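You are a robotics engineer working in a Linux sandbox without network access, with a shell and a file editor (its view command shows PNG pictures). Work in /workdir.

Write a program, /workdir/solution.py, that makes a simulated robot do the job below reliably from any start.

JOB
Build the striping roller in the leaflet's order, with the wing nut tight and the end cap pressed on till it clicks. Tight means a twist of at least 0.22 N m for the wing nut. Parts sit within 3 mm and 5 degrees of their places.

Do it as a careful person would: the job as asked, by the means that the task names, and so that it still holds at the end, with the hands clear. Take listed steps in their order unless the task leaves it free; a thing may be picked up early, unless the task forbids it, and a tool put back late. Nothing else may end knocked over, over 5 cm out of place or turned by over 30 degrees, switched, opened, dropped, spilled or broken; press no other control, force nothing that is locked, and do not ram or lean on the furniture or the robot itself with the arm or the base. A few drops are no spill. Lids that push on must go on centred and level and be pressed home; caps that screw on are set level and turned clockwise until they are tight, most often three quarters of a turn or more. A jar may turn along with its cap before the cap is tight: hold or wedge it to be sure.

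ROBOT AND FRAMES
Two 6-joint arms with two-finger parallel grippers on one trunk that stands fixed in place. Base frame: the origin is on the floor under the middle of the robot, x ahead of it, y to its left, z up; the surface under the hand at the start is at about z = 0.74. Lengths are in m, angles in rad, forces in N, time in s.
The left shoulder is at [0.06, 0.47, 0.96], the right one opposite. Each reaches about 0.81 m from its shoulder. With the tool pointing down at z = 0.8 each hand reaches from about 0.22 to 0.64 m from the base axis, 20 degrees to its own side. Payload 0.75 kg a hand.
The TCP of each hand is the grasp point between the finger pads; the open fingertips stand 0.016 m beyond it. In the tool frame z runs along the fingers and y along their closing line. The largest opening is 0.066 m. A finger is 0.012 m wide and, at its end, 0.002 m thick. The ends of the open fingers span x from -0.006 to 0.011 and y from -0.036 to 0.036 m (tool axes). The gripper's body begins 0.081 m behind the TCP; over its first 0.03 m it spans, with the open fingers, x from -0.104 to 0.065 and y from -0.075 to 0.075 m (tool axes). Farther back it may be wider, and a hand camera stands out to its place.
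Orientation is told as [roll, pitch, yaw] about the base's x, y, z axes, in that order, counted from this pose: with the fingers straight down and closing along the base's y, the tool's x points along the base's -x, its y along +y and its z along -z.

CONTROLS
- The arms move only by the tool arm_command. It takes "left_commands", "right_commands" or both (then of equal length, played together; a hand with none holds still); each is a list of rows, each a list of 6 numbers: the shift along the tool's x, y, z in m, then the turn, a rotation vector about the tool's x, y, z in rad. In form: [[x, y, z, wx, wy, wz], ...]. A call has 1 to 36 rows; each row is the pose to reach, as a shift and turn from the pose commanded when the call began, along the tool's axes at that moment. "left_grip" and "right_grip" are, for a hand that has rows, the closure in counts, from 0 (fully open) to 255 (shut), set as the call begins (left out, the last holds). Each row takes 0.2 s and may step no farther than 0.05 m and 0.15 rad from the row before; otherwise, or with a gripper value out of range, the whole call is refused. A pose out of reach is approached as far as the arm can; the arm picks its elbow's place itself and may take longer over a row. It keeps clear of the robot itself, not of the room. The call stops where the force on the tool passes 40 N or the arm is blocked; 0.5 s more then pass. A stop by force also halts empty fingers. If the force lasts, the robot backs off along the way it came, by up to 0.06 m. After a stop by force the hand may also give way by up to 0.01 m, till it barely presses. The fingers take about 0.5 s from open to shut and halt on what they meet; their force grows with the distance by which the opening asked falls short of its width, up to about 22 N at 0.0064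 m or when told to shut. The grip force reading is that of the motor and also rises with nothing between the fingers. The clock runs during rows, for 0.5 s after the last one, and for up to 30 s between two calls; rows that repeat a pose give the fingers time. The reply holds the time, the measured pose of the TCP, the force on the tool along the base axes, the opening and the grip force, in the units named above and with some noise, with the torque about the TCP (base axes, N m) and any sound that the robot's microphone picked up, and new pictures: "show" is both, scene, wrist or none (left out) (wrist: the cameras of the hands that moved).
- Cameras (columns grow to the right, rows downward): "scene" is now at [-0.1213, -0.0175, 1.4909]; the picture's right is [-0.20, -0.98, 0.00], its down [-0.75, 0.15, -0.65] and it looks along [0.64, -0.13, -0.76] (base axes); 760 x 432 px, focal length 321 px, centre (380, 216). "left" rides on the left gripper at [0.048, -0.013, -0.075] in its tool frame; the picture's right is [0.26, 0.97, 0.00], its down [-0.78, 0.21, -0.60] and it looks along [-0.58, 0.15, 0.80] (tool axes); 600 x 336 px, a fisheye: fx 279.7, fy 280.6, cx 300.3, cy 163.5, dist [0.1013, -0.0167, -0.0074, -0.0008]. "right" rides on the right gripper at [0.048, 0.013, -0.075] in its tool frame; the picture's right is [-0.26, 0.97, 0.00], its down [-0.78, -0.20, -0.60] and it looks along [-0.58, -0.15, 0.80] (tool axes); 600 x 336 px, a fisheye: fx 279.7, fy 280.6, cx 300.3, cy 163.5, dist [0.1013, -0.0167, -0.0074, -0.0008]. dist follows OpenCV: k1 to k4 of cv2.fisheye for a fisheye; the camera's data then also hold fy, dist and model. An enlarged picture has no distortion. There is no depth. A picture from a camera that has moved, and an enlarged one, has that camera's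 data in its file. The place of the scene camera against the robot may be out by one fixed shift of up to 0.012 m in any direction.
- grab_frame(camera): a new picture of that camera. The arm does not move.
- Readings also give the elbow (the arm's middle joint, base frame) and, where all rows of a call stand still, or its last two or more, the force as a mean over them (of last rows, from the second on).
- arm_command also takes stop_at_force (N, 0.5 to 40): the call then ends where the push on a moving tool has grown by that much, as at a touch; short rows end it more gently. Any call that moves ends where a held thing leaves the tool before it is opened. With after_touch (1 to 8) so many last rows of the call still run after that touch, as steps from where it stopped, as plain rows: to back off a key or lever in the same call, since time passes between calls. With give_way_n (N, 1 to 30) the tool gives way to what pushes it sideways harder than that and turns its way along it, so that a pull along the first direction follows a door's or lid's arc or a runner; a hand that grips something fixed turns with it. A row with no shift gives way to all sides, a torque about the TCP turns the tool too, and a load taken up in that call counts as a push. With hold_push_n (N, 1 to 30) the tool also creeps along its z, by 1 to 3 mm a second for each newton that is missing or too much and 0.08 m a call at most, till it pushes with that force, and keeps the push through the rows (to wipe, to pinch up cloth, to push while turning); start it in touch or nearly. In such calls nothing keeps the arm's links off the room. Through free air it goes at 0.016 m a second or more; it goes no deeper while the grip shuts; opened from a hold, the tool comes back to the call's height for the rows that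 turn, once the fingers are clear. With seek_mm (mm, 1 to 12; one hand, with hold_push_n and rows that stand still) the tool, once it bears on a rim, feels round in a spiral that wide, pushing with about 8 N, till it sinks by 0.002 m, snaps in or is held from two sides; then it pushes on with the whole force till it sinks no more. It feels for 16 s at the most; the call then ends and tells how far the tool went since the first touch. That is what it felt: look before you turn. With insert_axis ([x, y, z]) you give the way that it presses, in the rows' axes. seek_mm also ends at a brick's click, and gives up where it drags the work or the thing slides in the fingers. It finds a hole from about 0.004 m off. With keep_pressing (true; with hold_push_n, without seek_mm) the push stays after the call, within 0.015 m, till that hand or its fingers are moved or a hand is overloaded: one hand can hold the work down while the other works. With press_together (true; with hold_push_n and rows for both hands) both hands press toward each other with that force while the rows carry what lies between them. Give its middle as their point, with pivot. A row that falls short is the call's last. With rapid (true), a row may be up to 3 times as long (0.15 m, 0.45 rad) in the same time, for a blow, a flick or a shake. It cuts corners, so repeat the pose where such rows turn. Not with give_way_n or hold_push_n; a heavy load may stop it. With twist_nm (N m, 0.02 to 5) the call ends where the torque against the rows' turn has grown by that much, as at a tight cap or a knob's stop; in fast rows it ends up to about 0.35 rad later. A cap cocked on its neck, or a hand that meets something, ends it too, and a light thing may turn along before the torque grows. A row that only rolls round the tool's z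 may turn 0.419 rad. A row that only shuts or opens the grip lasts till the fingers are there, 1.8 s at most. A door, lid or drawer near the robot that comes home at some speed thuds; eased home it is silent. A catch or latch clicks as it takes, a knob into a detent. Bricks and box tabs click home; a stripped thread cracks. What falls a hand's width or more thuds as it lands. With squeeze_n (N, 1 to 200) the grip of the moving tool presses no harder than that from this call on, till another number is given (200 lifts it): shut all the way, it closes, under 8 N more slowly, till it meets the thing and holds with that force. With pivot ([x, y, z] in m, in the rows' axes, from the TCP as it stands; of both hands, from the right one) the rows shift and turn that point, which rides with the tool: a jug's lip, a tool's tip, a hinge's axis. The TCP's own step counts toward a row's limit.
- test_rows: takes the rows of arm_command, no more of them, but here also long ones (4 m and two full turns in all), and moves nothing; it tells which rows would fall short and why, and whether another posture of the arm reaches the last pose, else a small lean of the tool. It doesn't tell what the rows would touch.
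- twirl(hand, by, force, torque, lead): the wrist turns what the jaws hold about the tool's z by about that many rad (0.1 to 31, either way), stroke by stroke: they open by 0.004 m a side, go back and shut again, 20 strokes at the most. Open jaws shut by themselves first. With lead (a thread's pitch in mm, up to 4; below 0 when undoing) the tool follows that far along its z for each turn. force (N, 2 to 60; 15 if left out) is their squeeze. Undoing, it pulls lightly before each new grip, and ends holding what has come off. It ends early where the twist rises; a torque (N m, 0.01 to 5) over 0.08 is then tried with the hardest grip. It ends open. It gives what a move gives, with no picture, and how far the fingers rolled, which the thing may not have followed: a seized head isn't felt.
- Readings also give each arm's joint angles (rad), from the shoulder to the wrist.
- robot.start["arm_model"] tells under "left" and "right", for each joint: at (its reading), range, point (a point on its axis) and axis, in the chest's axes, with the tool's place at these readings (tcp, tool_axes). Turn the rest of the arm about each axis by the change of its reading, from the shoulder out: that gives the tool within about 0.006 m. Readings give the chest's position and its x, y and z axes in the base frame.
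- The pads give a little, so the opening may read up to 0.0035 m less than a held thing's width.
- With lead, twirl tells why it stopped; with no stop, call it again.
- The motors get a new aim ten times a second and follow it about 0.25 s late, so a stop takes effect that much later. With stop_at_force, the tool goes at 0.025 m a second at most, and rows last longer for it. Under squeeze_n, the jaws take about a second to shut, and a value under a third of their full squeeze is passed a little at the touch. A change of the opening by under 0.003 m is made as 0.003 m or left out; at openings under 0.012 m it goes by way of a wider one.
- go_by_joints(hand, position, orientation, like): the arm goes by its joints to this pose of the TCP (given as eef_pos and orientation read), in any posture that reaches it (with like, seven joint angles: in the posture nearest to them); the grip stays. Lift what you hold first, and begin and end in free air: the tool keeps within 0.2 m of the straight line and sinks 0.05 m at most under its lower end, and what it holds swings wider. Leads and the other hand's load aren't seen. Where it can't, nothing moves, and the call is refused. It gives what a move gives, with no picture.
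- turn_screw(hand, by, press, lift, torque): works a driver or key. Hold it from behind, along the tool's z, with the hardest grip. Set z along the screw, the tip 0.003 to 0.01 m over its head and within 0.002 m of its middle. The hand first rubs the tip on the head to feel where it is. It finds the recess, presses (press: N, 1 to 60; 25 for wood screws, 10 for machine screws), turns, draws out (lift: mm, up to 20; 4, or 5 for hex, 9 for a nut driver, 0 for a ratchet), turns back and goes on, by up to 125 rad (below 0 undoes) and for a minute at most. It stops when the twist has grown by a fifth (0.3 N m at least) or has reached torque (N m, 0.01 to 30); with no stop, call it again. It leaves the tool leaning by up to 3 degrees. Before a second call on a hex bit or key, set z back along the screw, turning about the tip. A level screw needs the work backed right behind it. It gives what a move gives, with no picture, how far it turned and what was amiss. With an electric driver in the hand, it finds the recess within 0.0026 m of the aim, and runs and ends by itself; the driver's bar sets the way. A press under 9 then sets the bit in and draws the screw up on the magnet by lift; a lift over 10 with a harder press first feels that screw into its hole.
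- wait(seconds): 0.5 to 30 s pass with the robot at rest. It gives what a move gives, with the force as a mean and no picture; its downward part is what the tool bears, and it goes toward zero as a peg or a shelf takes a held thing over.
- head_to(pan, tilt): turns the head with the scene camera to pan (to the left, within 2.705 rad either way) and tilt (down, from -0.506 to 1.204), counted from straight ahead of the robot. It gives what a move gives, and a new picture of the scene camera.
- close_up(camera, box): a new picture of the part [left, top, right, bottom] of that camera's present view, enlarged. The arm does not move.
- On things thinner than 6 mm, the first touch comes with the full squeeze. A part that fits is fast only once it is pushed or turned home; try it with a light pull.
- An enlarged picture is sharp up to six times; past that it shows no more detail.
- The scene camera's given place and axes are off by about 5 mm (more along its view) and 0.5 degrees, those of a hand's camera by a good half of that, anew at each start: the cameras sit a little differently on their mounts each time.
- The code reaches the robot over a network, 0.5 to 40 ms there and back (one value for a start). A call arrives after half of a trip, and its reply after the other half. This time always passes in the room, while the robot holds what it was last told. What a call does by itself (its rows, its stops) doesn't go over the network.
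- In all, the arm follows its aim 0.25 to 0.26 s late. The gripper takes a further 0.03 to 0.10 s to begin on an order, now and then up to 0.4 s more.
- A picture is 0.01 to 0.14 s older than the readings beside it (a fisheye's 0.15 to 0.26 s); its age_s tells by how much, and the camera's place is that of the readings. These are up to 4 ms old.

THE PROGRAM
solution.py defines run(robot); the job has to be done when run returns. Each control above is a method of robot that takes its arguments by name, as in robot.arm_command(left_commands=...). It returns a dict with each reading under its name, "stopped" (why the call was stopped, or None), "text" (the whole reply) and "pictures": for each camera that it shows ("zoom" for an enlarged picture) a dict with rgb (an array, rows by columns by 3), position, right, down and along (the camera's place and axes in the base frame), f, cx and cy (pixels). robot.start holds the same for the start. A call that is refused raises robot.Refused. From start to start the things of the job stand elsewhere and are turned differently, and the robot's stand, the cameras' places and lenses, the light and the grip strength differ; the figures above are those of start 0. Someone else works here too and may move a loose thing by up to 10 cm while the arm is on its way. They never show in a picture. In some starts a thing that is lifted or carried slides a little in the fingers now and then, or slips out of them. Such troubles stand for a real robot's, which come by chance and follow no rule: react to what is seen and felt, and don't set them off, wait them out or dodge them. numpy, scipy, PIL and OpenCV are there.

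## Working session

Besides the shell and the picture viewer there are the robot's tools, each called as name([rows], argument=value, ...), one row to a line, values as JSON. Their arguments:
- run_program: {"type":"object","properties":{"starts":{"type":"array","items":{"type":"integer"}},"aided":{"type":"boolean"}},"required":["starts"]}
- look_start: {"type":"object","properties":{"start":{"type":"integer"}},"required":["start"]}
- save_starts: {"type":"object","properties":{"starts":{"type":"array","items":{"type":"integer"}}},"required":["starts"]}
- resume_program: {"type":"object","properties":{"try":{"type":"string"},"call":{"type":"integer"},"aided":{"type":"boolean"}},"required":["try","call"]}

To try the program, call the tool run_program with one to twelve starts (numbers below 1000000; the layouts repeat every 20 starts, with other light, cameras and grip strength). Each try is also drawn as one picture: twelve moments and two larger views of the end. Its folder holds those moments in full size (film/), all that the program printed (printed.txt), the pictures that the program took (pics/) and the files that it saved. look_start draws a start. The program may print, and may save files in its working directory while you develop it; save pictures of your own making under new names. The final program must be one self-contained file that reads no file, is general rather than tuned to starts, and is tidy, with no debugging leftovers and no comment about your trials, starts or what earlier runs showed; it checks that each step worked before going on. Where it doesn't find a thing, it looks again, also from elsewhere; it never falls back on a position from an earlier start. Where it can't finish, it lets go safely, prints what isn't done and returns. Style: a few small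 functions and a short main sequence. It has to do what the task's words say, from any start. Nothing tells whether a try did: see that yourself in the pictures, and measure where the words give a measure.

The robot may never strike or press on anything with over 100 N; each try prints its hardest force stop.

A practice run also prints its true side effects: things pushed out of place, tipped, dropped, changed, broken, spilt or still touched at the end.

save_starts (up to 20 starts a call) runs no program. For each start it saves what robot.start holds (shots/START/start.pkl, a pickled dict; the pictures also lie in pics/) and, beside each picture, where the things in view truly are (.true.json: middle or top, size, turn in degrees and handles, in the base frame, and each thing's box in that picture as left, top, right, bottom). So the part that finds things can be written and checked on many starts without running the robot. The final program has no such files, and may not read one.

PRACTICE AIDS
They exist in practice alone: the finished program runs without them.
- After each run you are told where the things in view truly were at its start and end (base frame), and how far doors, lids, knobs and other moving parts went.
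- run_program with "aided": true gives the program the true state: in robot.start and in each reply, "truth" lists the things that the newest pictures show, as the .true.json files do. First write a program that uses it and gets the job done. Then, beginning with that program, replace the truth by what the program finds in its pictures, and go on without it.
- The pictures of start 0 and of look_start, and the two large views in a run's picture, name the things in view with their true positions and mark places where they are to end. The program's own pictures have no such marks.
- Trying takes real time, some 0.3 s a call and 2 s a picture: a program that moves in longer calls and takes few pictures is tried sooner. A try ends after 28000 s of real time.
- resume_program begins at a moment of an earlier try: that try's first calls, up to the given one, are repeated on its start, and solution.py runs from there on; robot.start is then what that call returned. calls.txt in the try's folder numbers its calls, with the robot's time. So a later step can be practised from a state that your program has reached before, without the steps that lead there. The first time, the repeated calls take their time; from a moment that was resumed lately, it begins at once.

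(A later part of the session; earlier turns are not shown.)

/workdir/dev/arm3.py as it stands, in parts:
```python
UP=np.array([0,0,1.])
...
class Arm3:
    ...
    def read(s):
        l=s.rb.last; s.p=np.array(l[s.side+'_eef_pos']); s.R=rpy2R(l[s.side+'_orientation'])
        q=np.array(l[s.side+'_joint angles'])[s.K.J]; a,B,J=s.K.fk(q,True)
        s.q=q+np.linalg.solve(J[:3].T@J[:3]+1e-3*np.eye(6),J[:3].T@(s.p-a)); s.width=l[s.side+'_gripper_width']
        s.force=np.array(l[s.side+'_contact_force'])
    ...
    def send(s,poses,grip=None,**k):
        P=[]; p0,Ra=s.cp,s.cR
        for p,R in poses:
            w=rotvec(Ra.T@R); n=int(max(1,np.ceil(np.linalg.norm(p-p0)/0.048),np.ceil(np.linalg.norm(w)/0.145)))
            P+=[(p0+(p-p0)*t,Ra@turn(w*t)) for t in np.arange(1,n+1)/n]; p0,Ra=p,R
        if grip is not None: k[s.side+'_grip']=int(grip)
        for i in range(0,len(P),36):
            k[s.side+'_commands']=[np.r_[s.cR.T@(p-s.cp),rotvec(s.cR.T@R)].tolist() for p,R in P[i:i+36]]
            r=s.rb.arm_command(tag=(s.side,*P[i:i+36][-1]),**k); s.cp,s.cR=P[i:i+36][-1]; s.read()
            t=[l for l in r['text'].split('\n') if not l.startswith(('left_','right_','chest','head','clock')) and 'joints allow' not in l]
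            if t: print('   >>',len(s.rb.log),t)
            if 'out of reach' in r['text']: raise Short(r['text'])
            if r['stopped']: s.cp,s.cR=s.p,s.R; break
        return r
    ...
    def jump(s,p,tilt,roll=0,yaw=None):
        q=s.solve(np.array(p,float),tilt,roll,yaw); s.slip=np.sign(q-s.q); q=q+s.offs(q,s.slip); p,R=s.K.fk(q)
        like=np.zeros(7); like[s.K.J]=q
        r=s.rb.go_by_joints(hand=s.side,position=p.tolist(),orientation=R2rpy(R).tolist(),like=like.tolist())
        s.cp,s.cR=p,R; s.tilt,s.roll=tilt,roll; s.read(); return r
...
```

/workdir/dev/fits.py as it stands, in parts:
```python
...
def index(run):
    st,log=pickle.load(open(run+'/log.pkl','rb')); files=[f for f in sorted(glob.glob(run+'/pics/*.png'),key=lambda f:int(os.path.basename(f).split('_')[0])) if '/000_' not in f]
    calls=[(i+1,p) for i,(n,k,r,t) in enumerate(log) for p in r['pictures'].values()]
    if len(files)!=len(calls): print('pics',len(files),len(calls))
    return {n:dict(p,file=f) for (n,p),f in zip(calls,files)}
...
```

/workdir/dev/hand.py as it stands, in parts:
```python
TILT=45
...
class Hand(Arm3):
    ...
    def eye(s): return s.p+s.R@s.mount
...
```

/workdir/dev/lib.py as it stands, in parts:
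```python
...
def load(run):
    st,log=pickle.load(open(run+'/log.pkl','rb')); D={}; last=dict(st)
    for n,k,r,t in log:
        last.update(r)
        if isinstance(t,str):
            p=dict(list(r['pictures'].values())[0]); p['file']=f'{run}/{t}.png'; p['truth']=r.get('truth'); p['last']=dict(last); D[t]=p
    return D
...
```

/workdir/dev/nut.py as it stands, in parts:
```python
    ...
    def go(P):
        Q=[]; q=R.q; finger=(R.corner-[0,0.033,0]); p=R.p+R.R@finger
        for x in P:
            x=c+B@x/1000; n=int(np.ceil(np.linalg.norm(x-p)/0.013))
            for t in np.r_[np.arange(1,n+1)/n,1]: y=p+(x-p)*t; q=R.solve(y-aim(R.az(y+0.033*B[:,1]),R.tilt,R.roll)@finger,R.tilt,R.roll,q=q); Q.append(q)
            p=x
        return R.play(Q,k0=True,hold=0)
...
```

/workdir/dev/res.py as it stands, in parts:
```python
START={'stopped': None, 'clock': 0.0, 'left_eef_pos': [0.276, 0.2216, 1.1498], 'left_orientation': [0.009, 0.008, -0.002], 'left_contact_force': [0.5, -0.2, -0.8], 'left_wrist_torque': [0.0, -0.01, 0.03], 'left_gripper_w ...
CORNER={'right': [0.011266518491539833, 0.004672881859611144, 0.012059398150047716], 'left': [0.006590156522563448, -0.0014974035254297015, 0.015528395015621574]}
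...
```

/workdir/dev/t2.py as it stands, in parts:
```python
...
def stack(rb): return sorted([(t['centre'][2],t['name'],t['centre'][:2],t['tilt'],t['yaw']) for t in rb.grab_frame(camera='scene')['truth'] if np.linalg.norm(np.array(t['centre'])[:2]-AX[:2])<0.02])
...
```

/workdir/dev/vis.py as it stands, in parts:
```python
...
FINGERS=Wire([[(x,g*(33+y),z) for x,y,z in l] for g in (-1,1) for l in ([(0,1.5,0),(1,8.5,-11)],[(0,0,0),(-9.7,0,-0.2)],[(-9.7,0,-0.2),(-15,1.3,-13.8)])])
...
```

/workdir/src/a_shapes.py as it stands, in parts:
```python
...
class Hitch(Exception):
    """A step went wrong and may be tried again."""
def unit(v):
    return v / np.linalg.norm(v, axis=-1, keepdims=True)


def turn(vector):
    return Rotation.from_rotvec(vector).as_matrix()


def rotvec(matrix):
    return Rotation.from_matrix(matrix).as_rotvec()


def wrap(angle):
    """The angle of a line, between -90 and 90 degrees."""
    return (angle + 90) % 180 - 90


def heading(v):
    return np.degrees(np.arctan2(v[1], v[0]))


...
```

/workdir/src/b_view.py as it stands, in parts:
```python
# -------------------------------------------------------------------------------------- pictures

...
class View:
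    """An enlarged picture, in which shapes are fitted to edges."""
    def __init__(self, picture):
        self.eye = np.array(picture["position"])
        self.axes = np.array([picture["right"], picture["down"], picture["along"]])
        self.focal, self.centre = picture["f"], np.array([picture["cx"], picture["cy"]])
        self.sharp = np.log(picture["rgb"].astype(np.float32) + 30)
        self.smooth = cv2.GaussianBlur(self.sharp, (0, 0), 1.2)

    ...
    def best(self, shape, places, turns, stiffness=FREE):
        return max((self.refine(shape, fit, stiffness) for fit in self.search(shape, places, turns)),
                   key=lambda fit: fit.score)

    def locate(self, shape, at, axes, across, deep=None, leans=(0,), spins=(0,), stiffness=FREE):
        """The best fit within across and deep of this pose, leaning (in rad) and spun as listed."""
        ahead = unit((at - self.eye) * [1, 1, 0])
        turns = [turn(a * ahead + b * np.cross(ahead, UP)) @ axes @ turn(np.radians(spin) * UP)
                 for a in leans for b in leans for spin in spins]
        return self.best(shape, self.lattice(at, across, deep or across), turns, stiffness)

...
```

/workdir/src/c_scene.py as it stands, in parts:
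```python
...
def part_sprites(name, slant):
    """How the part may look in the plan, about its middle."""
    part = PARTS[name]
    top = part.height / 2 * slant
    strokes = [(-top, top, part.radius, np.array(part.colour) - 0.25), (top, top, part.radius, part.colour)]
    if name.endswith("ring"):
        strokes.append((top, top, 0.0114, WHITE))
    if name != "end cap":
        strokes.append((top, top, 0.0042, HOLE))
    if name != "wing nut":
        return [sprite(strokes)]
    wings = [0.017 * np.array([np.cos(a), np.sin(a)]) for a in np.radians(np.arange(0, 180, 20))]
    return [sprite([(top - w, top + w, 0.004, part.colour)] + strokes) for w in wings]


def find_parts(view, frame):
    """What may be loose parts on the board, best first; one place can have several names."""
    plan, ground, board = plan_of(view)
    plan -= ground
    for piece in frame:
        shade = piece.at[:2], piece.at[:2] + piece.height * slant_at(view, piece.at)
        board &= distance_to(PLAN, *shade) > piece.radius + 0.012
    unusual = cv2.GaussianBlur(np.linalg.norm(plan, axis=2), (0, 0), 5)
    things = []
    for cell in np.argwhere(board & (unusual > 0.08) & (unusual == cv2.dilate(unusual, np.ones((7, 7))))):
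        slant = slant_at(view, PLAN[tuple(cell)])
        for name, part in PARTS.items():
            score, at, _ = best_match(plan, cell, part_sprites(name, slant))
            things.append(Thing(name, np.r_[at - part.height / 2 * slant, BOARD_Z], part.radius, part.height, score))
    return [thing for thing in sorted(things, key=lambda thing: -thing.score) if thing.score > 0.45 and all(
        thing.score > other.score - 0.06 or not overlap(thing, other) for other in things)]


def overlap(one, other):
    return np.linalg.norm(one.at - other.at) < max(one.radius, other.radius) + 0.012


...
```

```bash
cd /workdir; python3 - <<'E'
s=open('src/c_scene.py').read()
a=s.index('    return [thing for thing in sorted(things'); b=s.index('def overlap')
s=s[:a]+'''    rivals = [max(other.score for other in things if overlap(thing, other)) for thing in things]
    things = [thing._replace(score=thing.score - 0.2 * (thing.score < best)) for thing, best in zip(things, rivals)]
    return [thing for thing in things if thing.score > 0.45]


'''+s[b:]
s=s.replace("What may be loose parts on the board, best first; one place can have several names.","What may be loose parts on the board. A place can have several names; all but the best count less.")
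open('src/c_scene.py','w').write(s)
E
cat > src/d_arm.py <<'E'
# ------------------------------------------------------------------------------------------ arms

DOWN = np.diag([-1.0, 1.0, -1.0])  # the tool's axes at zero roll, pitch and yaw
JOINTS = [0, 1, 3, 4, 5, 6]  # the readings that belong to real joints
SIDEWAYS = [0, 3, 5]  # the joints that take the tool out of the arm's upright plane
SOFTNESS = np.array([2.7, 2.7, 2.7, 8, 8, 8]) / 1000  # rad per N m
OPEN, SHUT = 0, 255


def aim(azimuth, tilt, roll=0):
    """Tool axes for fingers that lean outward along azimuth."""
    return turn(np.radians(azimuth) * UP) @ turn([0, -np.radians(tilt), 0]) @ DOWN @ turn(np.radians(roll) * UP)


class Linkage:
    """The geometry of one arm. Joint angles q are in rad."""

    def __init__(self, start, side):
        model, chest = start["arm_model"][side], np.array(start["chest position"])
        self.rest, self.points, self.axes = (np.array(model[key])[JOINTS] for key in ("at", "point", "axis"))
        self.points, self.axes = self.points + chest, unit(self.axes)
        self.tcp = model["tcp"] + chest
        self.tool = Rotation.from_matrix(np.transpose(model["tool_axes"])).as_matrix()

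    def forward(self, q):
        """The tool's place and axes, then the joints' places and axes."""
        rotation, shift, points, axes = np.eye(3), np.zeros(3), [], []
        for point, axis, step in zip(self.points, self.axes, turn(self.axes * (q - self.rest)[:, None])):
            points.append(rotation @ point + shift)
            axes.append(rotation @ axis)
            shift, rotation = shift + rotation @ (point - step @ point), rotation @ step
        return rotation @ self.tcp + shift, rotation @ self.tool, np.array(points), np.array(axes)

    def jacobian(self, q):
        at, _, points, axes = self.forward(q)
        return np.vstack([np.cross(axes, at - points).T, axes.T])

    def inverse(self, at, axes, q, upright=True):
        """The joint angles near q for this pose; upright keeps the forearm from rolling."""
        free = np.array([1, 1, 1, not upright, 1, 1])
        q, weights = q * free, np.repeat([1, 0.2], 3)
        for _ in range(60):
            here, facing = self.forward(q)[:2]
            error = weights * np.r_[at - here, rotvec(axes @ facing.T)]
            slopes = weights[:, None] * self.jacobian(q) * free
            step = np.linalg.solve(slopes.T @ slopes + 1e-7 * np.eye(6), slopes.T @ error)
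            q = q + step / max(1, np.abs(step).max() / 0.3)
            if np.abs(step).max() < 1e-5:
                break
        if np.abs(error).max() > 0.001 or q[2] < 0.25:
            raise Hitch("a place is out of reach")
        return q

    def order_for(self, q, lag):
        """What to command so that the soft joints come to rest at q; lag is the sign of their last move."""
        tcp, _, points, axes = self.forward(q)
        shoulder, elbow, wrist = points[[1, 2, 4]]
        masses = [(0.79, 0.3 * shoulder + 0.7 * elbow), (0.74, (elbow + wrist) / 2), (0.115, wrist),
                  (0.65, (wrist + tcp) / 2)]
        upper, lower = (sum(np.cross(at - points[j], -9.81 * kg * UP) @ axes[j] for kg, at in masses[j - 1:])
                        for j in (1, 2))
        sag = np.array([0, 4 + 2.17 * upper, 2.6 * lower, 0, 1.5, 0])
        friction = np.array([2 + 0.2 * upper, 3.5 + 1.65 * upper, 2.2 * lower, 0, 2.5, 0])
        return q + (friction * lag - sag) / 1000


class Arm:
    """Moves one arm so that its readings end up where they are wanted."""

    def __init__(self, robot, side):
        self.robot, self.side, self.linkage = robot, side, Linkage(robot.start, side)
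        self.shoulder = self.linkage.points[1]
        self.read(robot.start)
        self.goal, self.sent = self.at, (self.at, self.axes)
        self.order, self.lag, self.tilt, self.roll = self.q, np.zeros(6), 0, 0

    def read(self, reply):
        self.at, self.width = np.array(reply[self.side + "_eef_pos"]), reply[self.side + "_gripper_width"]
        self.axes = Rotation.from_euler("xyz", reply[self.side + "_orientation"]).as_matrix() @ DOWN
        q = np.array(reply[self.side + "_joint angles"])[JOINTS]
        slopes = self.linkage.jacobian(q)[:3]
        error = self.at - self.linkage.forward(q)[0]
        self.q = q + np.linalg.solve(slopes.T @ slopes + 1e-3 * np.eye(6), slopes.T @ error)

    def call(self, control, **arguments):
        try:
            reply = getattr(self.robot, control)(**arguments)
        except self.robot.Refused as refusal:
            raise Hitch(f"a move was refused ({refusal})") from None
        self.read(reply)
        if reply["stopped"] or "out of reach" in reply["text"]:
            self.sent = self.at, self.axes
            raise Stop(reply["stopped"] or "a move fell short", reply["text"])
        return reply["text"]

    def distance(self, at):
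        return np.hypot(*(at - self.shoulder)[:2])

    def outward(self, at):
        return unit((at - self.shoulder) * [1, 1, 0])

    def azimuth(self, at):
        return heading(at - self.shoulder)

    def solve(self, at, tilt, roll, q):
        return self.linkage.inverse(at, aim(self.azimuth(at), tilt, roll), q)

    def send(self, poses, grip=None, **options):
        """Commands these poses in rows of a lawful length, and returns the robot's words."""
        rows, text = [self.sent], ""
        for at, axes in poses:
            before, facing = rows[-1]
            spin = rotvec(facing.T @ axes)
            count = int(max(np.linalg.norm(at - before) / 0.048, np.linalg.norm(spin) / 0.145)) + 1
            rows += [(before + t * (at - before), facing @ turn(t * spin)) for t in np.arange(1, count + 1) / count]
        if grip is not None:
            options[self.side + "_grip"] = grip
        for first in range(1, len(rows), 36):
            (before, facing), batch = self.sent, rows[first:first + 36]
            options[self.side + "_commands"] = [np.r_[(at - before) @ facing, rotvec(facing.T @ axes)].tolist()
                                                for at, axes in batch]
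            text += self.call("arm_command", **options)
            self.sent = batch[-1]
        return text

    def play(self, path, planar=False, pause=0, **options):
        """Goes through these joint angles after a pause of some rows; planar allows no move sideways."""
        q, lag, orders = self.q, self.lag, []
        for goal in path:
            before, lag = lag, np.clip(lag + (goal - q) / 0.0007, -1, 1)
            if not orders and np.abs(lag - before)[1:3].max() > 0.5:
                orders.append(self.linkage.order_for(q, lag))
            q = goal
            orders.append(self.linkage.order_for(q, lag))
        orders = np.array(orders + orders[-1:])
        if planar:
            orders[:, SIDEWAYS], lag[0] = self.order[SIDEWAYS], self.lag[0]
        self.order, self.lag = orders[-1], lag
        return self.send([self.sent] * pause + [self.linkage.forward(order)[:2] for order in orders], **options)

    def line(self, at, tilt=None, roll=None, step=0.03, **options):
        """Goes straight to this place and eases in."""
        start = np.r_[self.at, self.tilt, self.roll]
        end = np.r_[at, self.tilt if tilt is None else tilt, self.roll if roll is None else roll]
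        length = np.linalg.norm(at - self.at)
        count = int(max(length / step, np.abs(end - start)[3:].max() / 6)) + 1
        rows = [*range(1, count), *([count - 0.4, count - 0.1] if length / count > 0.004 else []), count]
        path = [self.q]
        for row in rows:
            pose = start + (end - start) * row / count
            path.append(self.solve(pose[:3], *pose[3:], path[-1]))
        self.goal, self.tilt, self.roll = end[:3], *end[3:]
        return self.play(path[1:], **options)

    def nudge(self, shift, **options):
        return self.line(self.goal + shift, **options)

    def travel(self, at, tilt=TILT, roll=0, height=CARRY_Z):
        """Goes up, over and down to this place."""
        height = max(height, at[2])
        if self.at[2] < height - 0.015:
            self.line(np.r_[self.at[:2], height], step=0.04)
        self.line(np.r_[at[:2], height], tilt, roll, step=0.045)
        if height > at[2]:
            self.line(at, step=0.04)

    def jump(self, q):
        """Goes to these joint angles, whatever was commanded before."""
        self.lag = np.sign(q - self.q)
        self.order, like = self.linkage.order_for(q, self.lag), np.zeros(7)
        like[JOINTS] = self.order
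        at, axes = self.linkage.forward(self.order)[:2]
        angles = Rotation.from_matrix(axes @ DOWN).as_euler("xyz")
        self.call("go_by_joints", hand=self.side, position=at.tolist(), orientation=angles.tolist(), like=like.tolist())
        self.goal, self.sent = self.at, (at, axes)

    def jump_to(self, at, tilt=TILT):
        swing = np.radians(self.azimuth(at)) * self.linkage.axes[0, 2]
        self.jump(self.solve(at, tilt, 0, np.array([swing, 0.4, 1.5, 0, 0.6, 0])))
        self.goal, self.tilt, self.roll = at, tilt, 0

    def settle(self, at):
        """Comes to within a millimetre of this place: first from above in the arm's plane, then sideways."""
        out, self.goal = self.outward(at), at
        for attempt in range(8):
            error = at - self.at
            if abs(error @ out) < 0.0007 and abs(error[2]) < 0.002:
                break
            self.goal = self.goal + 0.4 * (attempt > 0) * (error @ out * out + error[2] * UP)
            self.play([self.solve(self.goal + h * UP, self.tilt, self.roll, self.q) for h in (0.004, 0.002, 0.0006, 0)],
                      planar=True)
        for _ in range(12):
            error = np.radians(self.azimuth(at) - self.azimuth(self.at)) * self.linkage.axes[0, 2]
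            if abs(error) * self.distance(at) < 0.0005:
                break
            way = np.sign(error)
            self.order[0] += way * max(0.6 * abs(error), 0.0006) + (way - self.lag[0]) * 0.0012
            self.lag[0] = way
            self.send([self.linkage.forward(self.order)[:2]])

    def push(self, force):
        """Leads the soft joints beyond their last order, so that the tool presses with about this force."""
        order = self.order + SOFTNESS * (force @ self.linkage.jacobian(self.q)[:3])
        before, (at, axes) = self.sent[0], self.linkage.forward(order)[:2]
        return self.send([(before + t * (at - before), axes) for t in (0.33, 0.67, 1, 1)])

    def grip(self, closure):
        self.send([self.sent] * 4, grip=closure)


E
cat > src/e_hand.py <<'E'
# ----------------------------------------------------------------------------------------- hands

class Hand(Arm):
    """An arm with its camera. All places are as this arm's own readings and pictures give them."""

    def __init__(self, robot, side):
        super().__init__(robot, side)
        self.camera = robot.start["pictures"][side]
        self.mount = (self.camera["position"] - self.at) @ self.axes
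        self.lens = np.array([self.camera[key] for key in ("right", "down", "along")]) @ self.axes
        self.corner = np.array([0.005, 0, 0.016])  # the middle between the fingers' lower corners, in tool axes
        self.home = self.shoulder + [0.36, -0.03 * np.sign(self.shoulder[1]), 0.04]
        self.axle = None  # the fit of the axle's tip
        self.load = None  # the fit of the held part, in tool axes
        self.source = None  # where the held part was taken: place, tilt and roll

    @property
    def tip(self):
        return self.at + self.axes @ self.corner

    @property
    def held(self):
        return Fit(self.load.score, self.at + self.axes @ self.load.at, self.axes @ self.load.axes)

    def hold(self, fit):
        self.load = Fit(fit.score, (fit.at - self.at) @ self.axes, self.axes.T @ fit.axes)

    def park(self):
        if np.linalg.norm(self.goal - self.home) > 0.001:
            self.travel(self.home, height=CARRY_Z)

    def view(self, at, half):
        """An enlarged picture that shows at least half around this place."""
        x, y, z = sight = self.lens @ ((at - self.at) @ self.axes - self.mount)
        camera, size = self.camera, np.array(self.camera["rgb"].shape[1::-1])
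        angle = np.arctan2(np.hypot(x, y), z)
        angle *= np.polyval(np.r_[camera["dist"][::-1], 1], angle ** 2)
        middle = np.array([camera["cx"], camera["cy"]]) + camera["f"] * angle * unit(np.array([x, y]))
        reach = np.clip(camera["f"] * half / np.linalg.norm(sight), 50, size[1] / 2)
        middle = np.clip(middle, reach, size - reach)
        box = np.r_[middle - reach, middle + reach].tolist()
        return View(self.robot.close_up(camera=self.side, box=box)["pictures"]["zoom"])

    def find(self, name, guess, within, deep=None, **options):
        """Looks for a part near this fit."""
        span = 0.021 if name == "wing nut" else PARTS[name].radius
        view = self.view(guess.at + 0.005 * UP, 1.3 * span + within + 0.004)
        return view.locate(PARTS[name].shape, guess.at, guess.axes, within, deep, **options)

    def find_fingers(self):
        """Measures where the open fingers end, against the camera; tells whether they were seen."""
        view = self.view(self.tip, 0.05)
        steps = np.arange(-0.009, 0.0091, 0.001)
        places = self.tip + np.stack(np.meshgrid(steps, steps, steps), axis=-1).reshape(-1, 3) @ self.axes.T
        fit = view.best(FINGERS, places, [self.axes], stiffness=0.3)
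        if fit.score > 0.55:
            self.corner = (fit.at - self.at) @ self.axes
        return fit.score > 0.55

    def in_fingers(self, points):
        """Whether points, in the held part's axes, lie in one of the fingers."""
        x, y, z = np.moveaxis(self.load.at + points @ self.load.axes.T - self.corner, -1, 0)
        y = np.abs(y) - self.width / 2
        return (z < 0.001) & (x < 0.001 - 0.09 * z) & (x > 0.38 * z - 0.011) & (y > -0.001) & (y < 0.003 - 0.65 * z)

    def attitude(self, direction, wanted):
        """The tilt and roll that turn a direction, which rides with the tool, to the wanted one."""
        spin, out = np.degrees(np.cross(direction, wanted)), self.outward(self.at)
        return self.tilt - spin @ np.cross(UP, out), self.roll + spin @ out / np.sin(np.radians(self.tilt))

    def bring(self, point, target, attitude=None):
        """Brings a point that rides with the tool to the target."""
        tilt, roll = attitude or (self.tilt, self.roll)
        self.line(target - aim(self.azimuth(target), tilt, roll) @ ((point - self.at) @ self.axes), tilt, roll)

    def grips(self, name):
        return -0.004 < self.width - 2 * PARTS[name].radius < 0.002


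def first_look(hand, thing, tilt):
    """Hovers over a thing that the scene camera has named, and finds it with the hand's camera."""
    hand.travel(thing.at + 0.075 * UP - 0.085 * np.sin(np.radians(tilt)) * hand.outward(thing.at), tilt)
    spins = range(0, 180, 15) if thing.name == "wing nut" else (0,)
    fit = hand.find(thing.name, Fit(0, thing.at, np.eye(3)), 0.042, 0.03, leans=(-0.07, 0, 0.07), spins=spins)
    if fit.score < 0.55 or fit.axes[2, 2] < 0.96:
        raise Missing(thing)
    return fit


def pick(hand, thing, tilt=TILT):
    """Takes a part, low on its sides; returns how far it lay from where the scene camera had it."""
    fit = first_look(hand, thing, tilt)
    shift, lean = fit.at - thing.at, np.radians(tilt)
    if tilt == STEEP:
        hand.line(hand.at, tilt, wrap(hand.azimuth(fit.at) - heading(fit.axes[:, 0])), grip=110)
    lift = max(0.003 if tilt == STEEP else 0.0015, thing.height / 2 - 0.005, 0.004 * (thing.name == "end cap"))

    def grasp():
        return fit.at + lift * fit.axes[:, 2] + 0.005 * np.cos(2 * lean) * hand.axes[:, 0]

    for gap, within in ((0.035, 0.015), (0.014, 0.008), (0, 0.008)):
        level = hand.attitude(hand.axes @ [-np.sin(lean), 0, -np.cos(lean)], fit.axes[:, 2])
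        hand.bring(hand.tip, grasp() + gap * fit.axes[:, 2], level if gap and tilt != STEEP else None)
        closer = hand.find(thing.name, fit, within)
        if closer.score > 0.55:
            fit = closer
        elif gap and closer.score < 0.42:
            raise Hitch(f"the {thing.name} was moved")
    for _ in range(2):
        if np.abs(grasp() - hand.tip).max() > 0.0012:
            hand.nudge(0.7 * (grasp() - hand.tip))
    hand.grip(SHUT)
    hand.hold(fit)
    hand.source = hand.at, hand.tilt, hand.roll
    if not hand.grips(thing.name):
        raise Hitch(f"the grip on the {thing.name} is wrong")
    hand.line(hand.at + 0.05 * UP)
    check_load(hand, thing.name)
    return shift


def check_load(hand, name):
    """Looks how the part lies in the fingers."""
    for within, lean in ((0.004, 0.05), (0.012, 0.2)):
        if hand.grips(name):
            fit = hand.find(name, hand.held, within, leans=(-lean, 0, lean))
            if fit.score > 0.5:
                return hand.hold(fit)
    raise Hitch(f"the {name} has slipped")


def put(hand, at, tilt, roll, height=CARRY_Z):
    """Lowers the held part until the board bears it, near this place of the TCP, and lets go."""
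    hand.travel(at + 0.02 * UP, tilt, roll, height)
    for _ in range(12):
        hand.nudge(-0.004 * UP)
        if hand.at[2] - hand.goal[2] > 0.004:
            break
    hand.line(hand.at)
    hand.grip(OPEN)
    hand.load = None
    hand.line(hand.at + 0.07 * UP)


def recover(hand):
    """Gets clear after a hitch, and puts back what is still held."""
    if hand.load is None or hand.width < 0.002 or hand.at[2] < hand.source[0][2] + 0.006:
        hand.load = None
        hand.grip(OPEN)
    hand.send([(hand.sent[0] + t * UP, hand.sent[1]) for t in np.arange(0.02, 0.1, 0.02)])
    hand.jump_to(np.r_[(hand.at - 0.01 * hand.outward(hand.at))[:2], max(hand.at[2], BOARD_Z + 0.1)], hand.tilt)
    if hand.load is not None:
        put(hand, *hand.source)
    hand.park()


E
```

```text
(no output)
```

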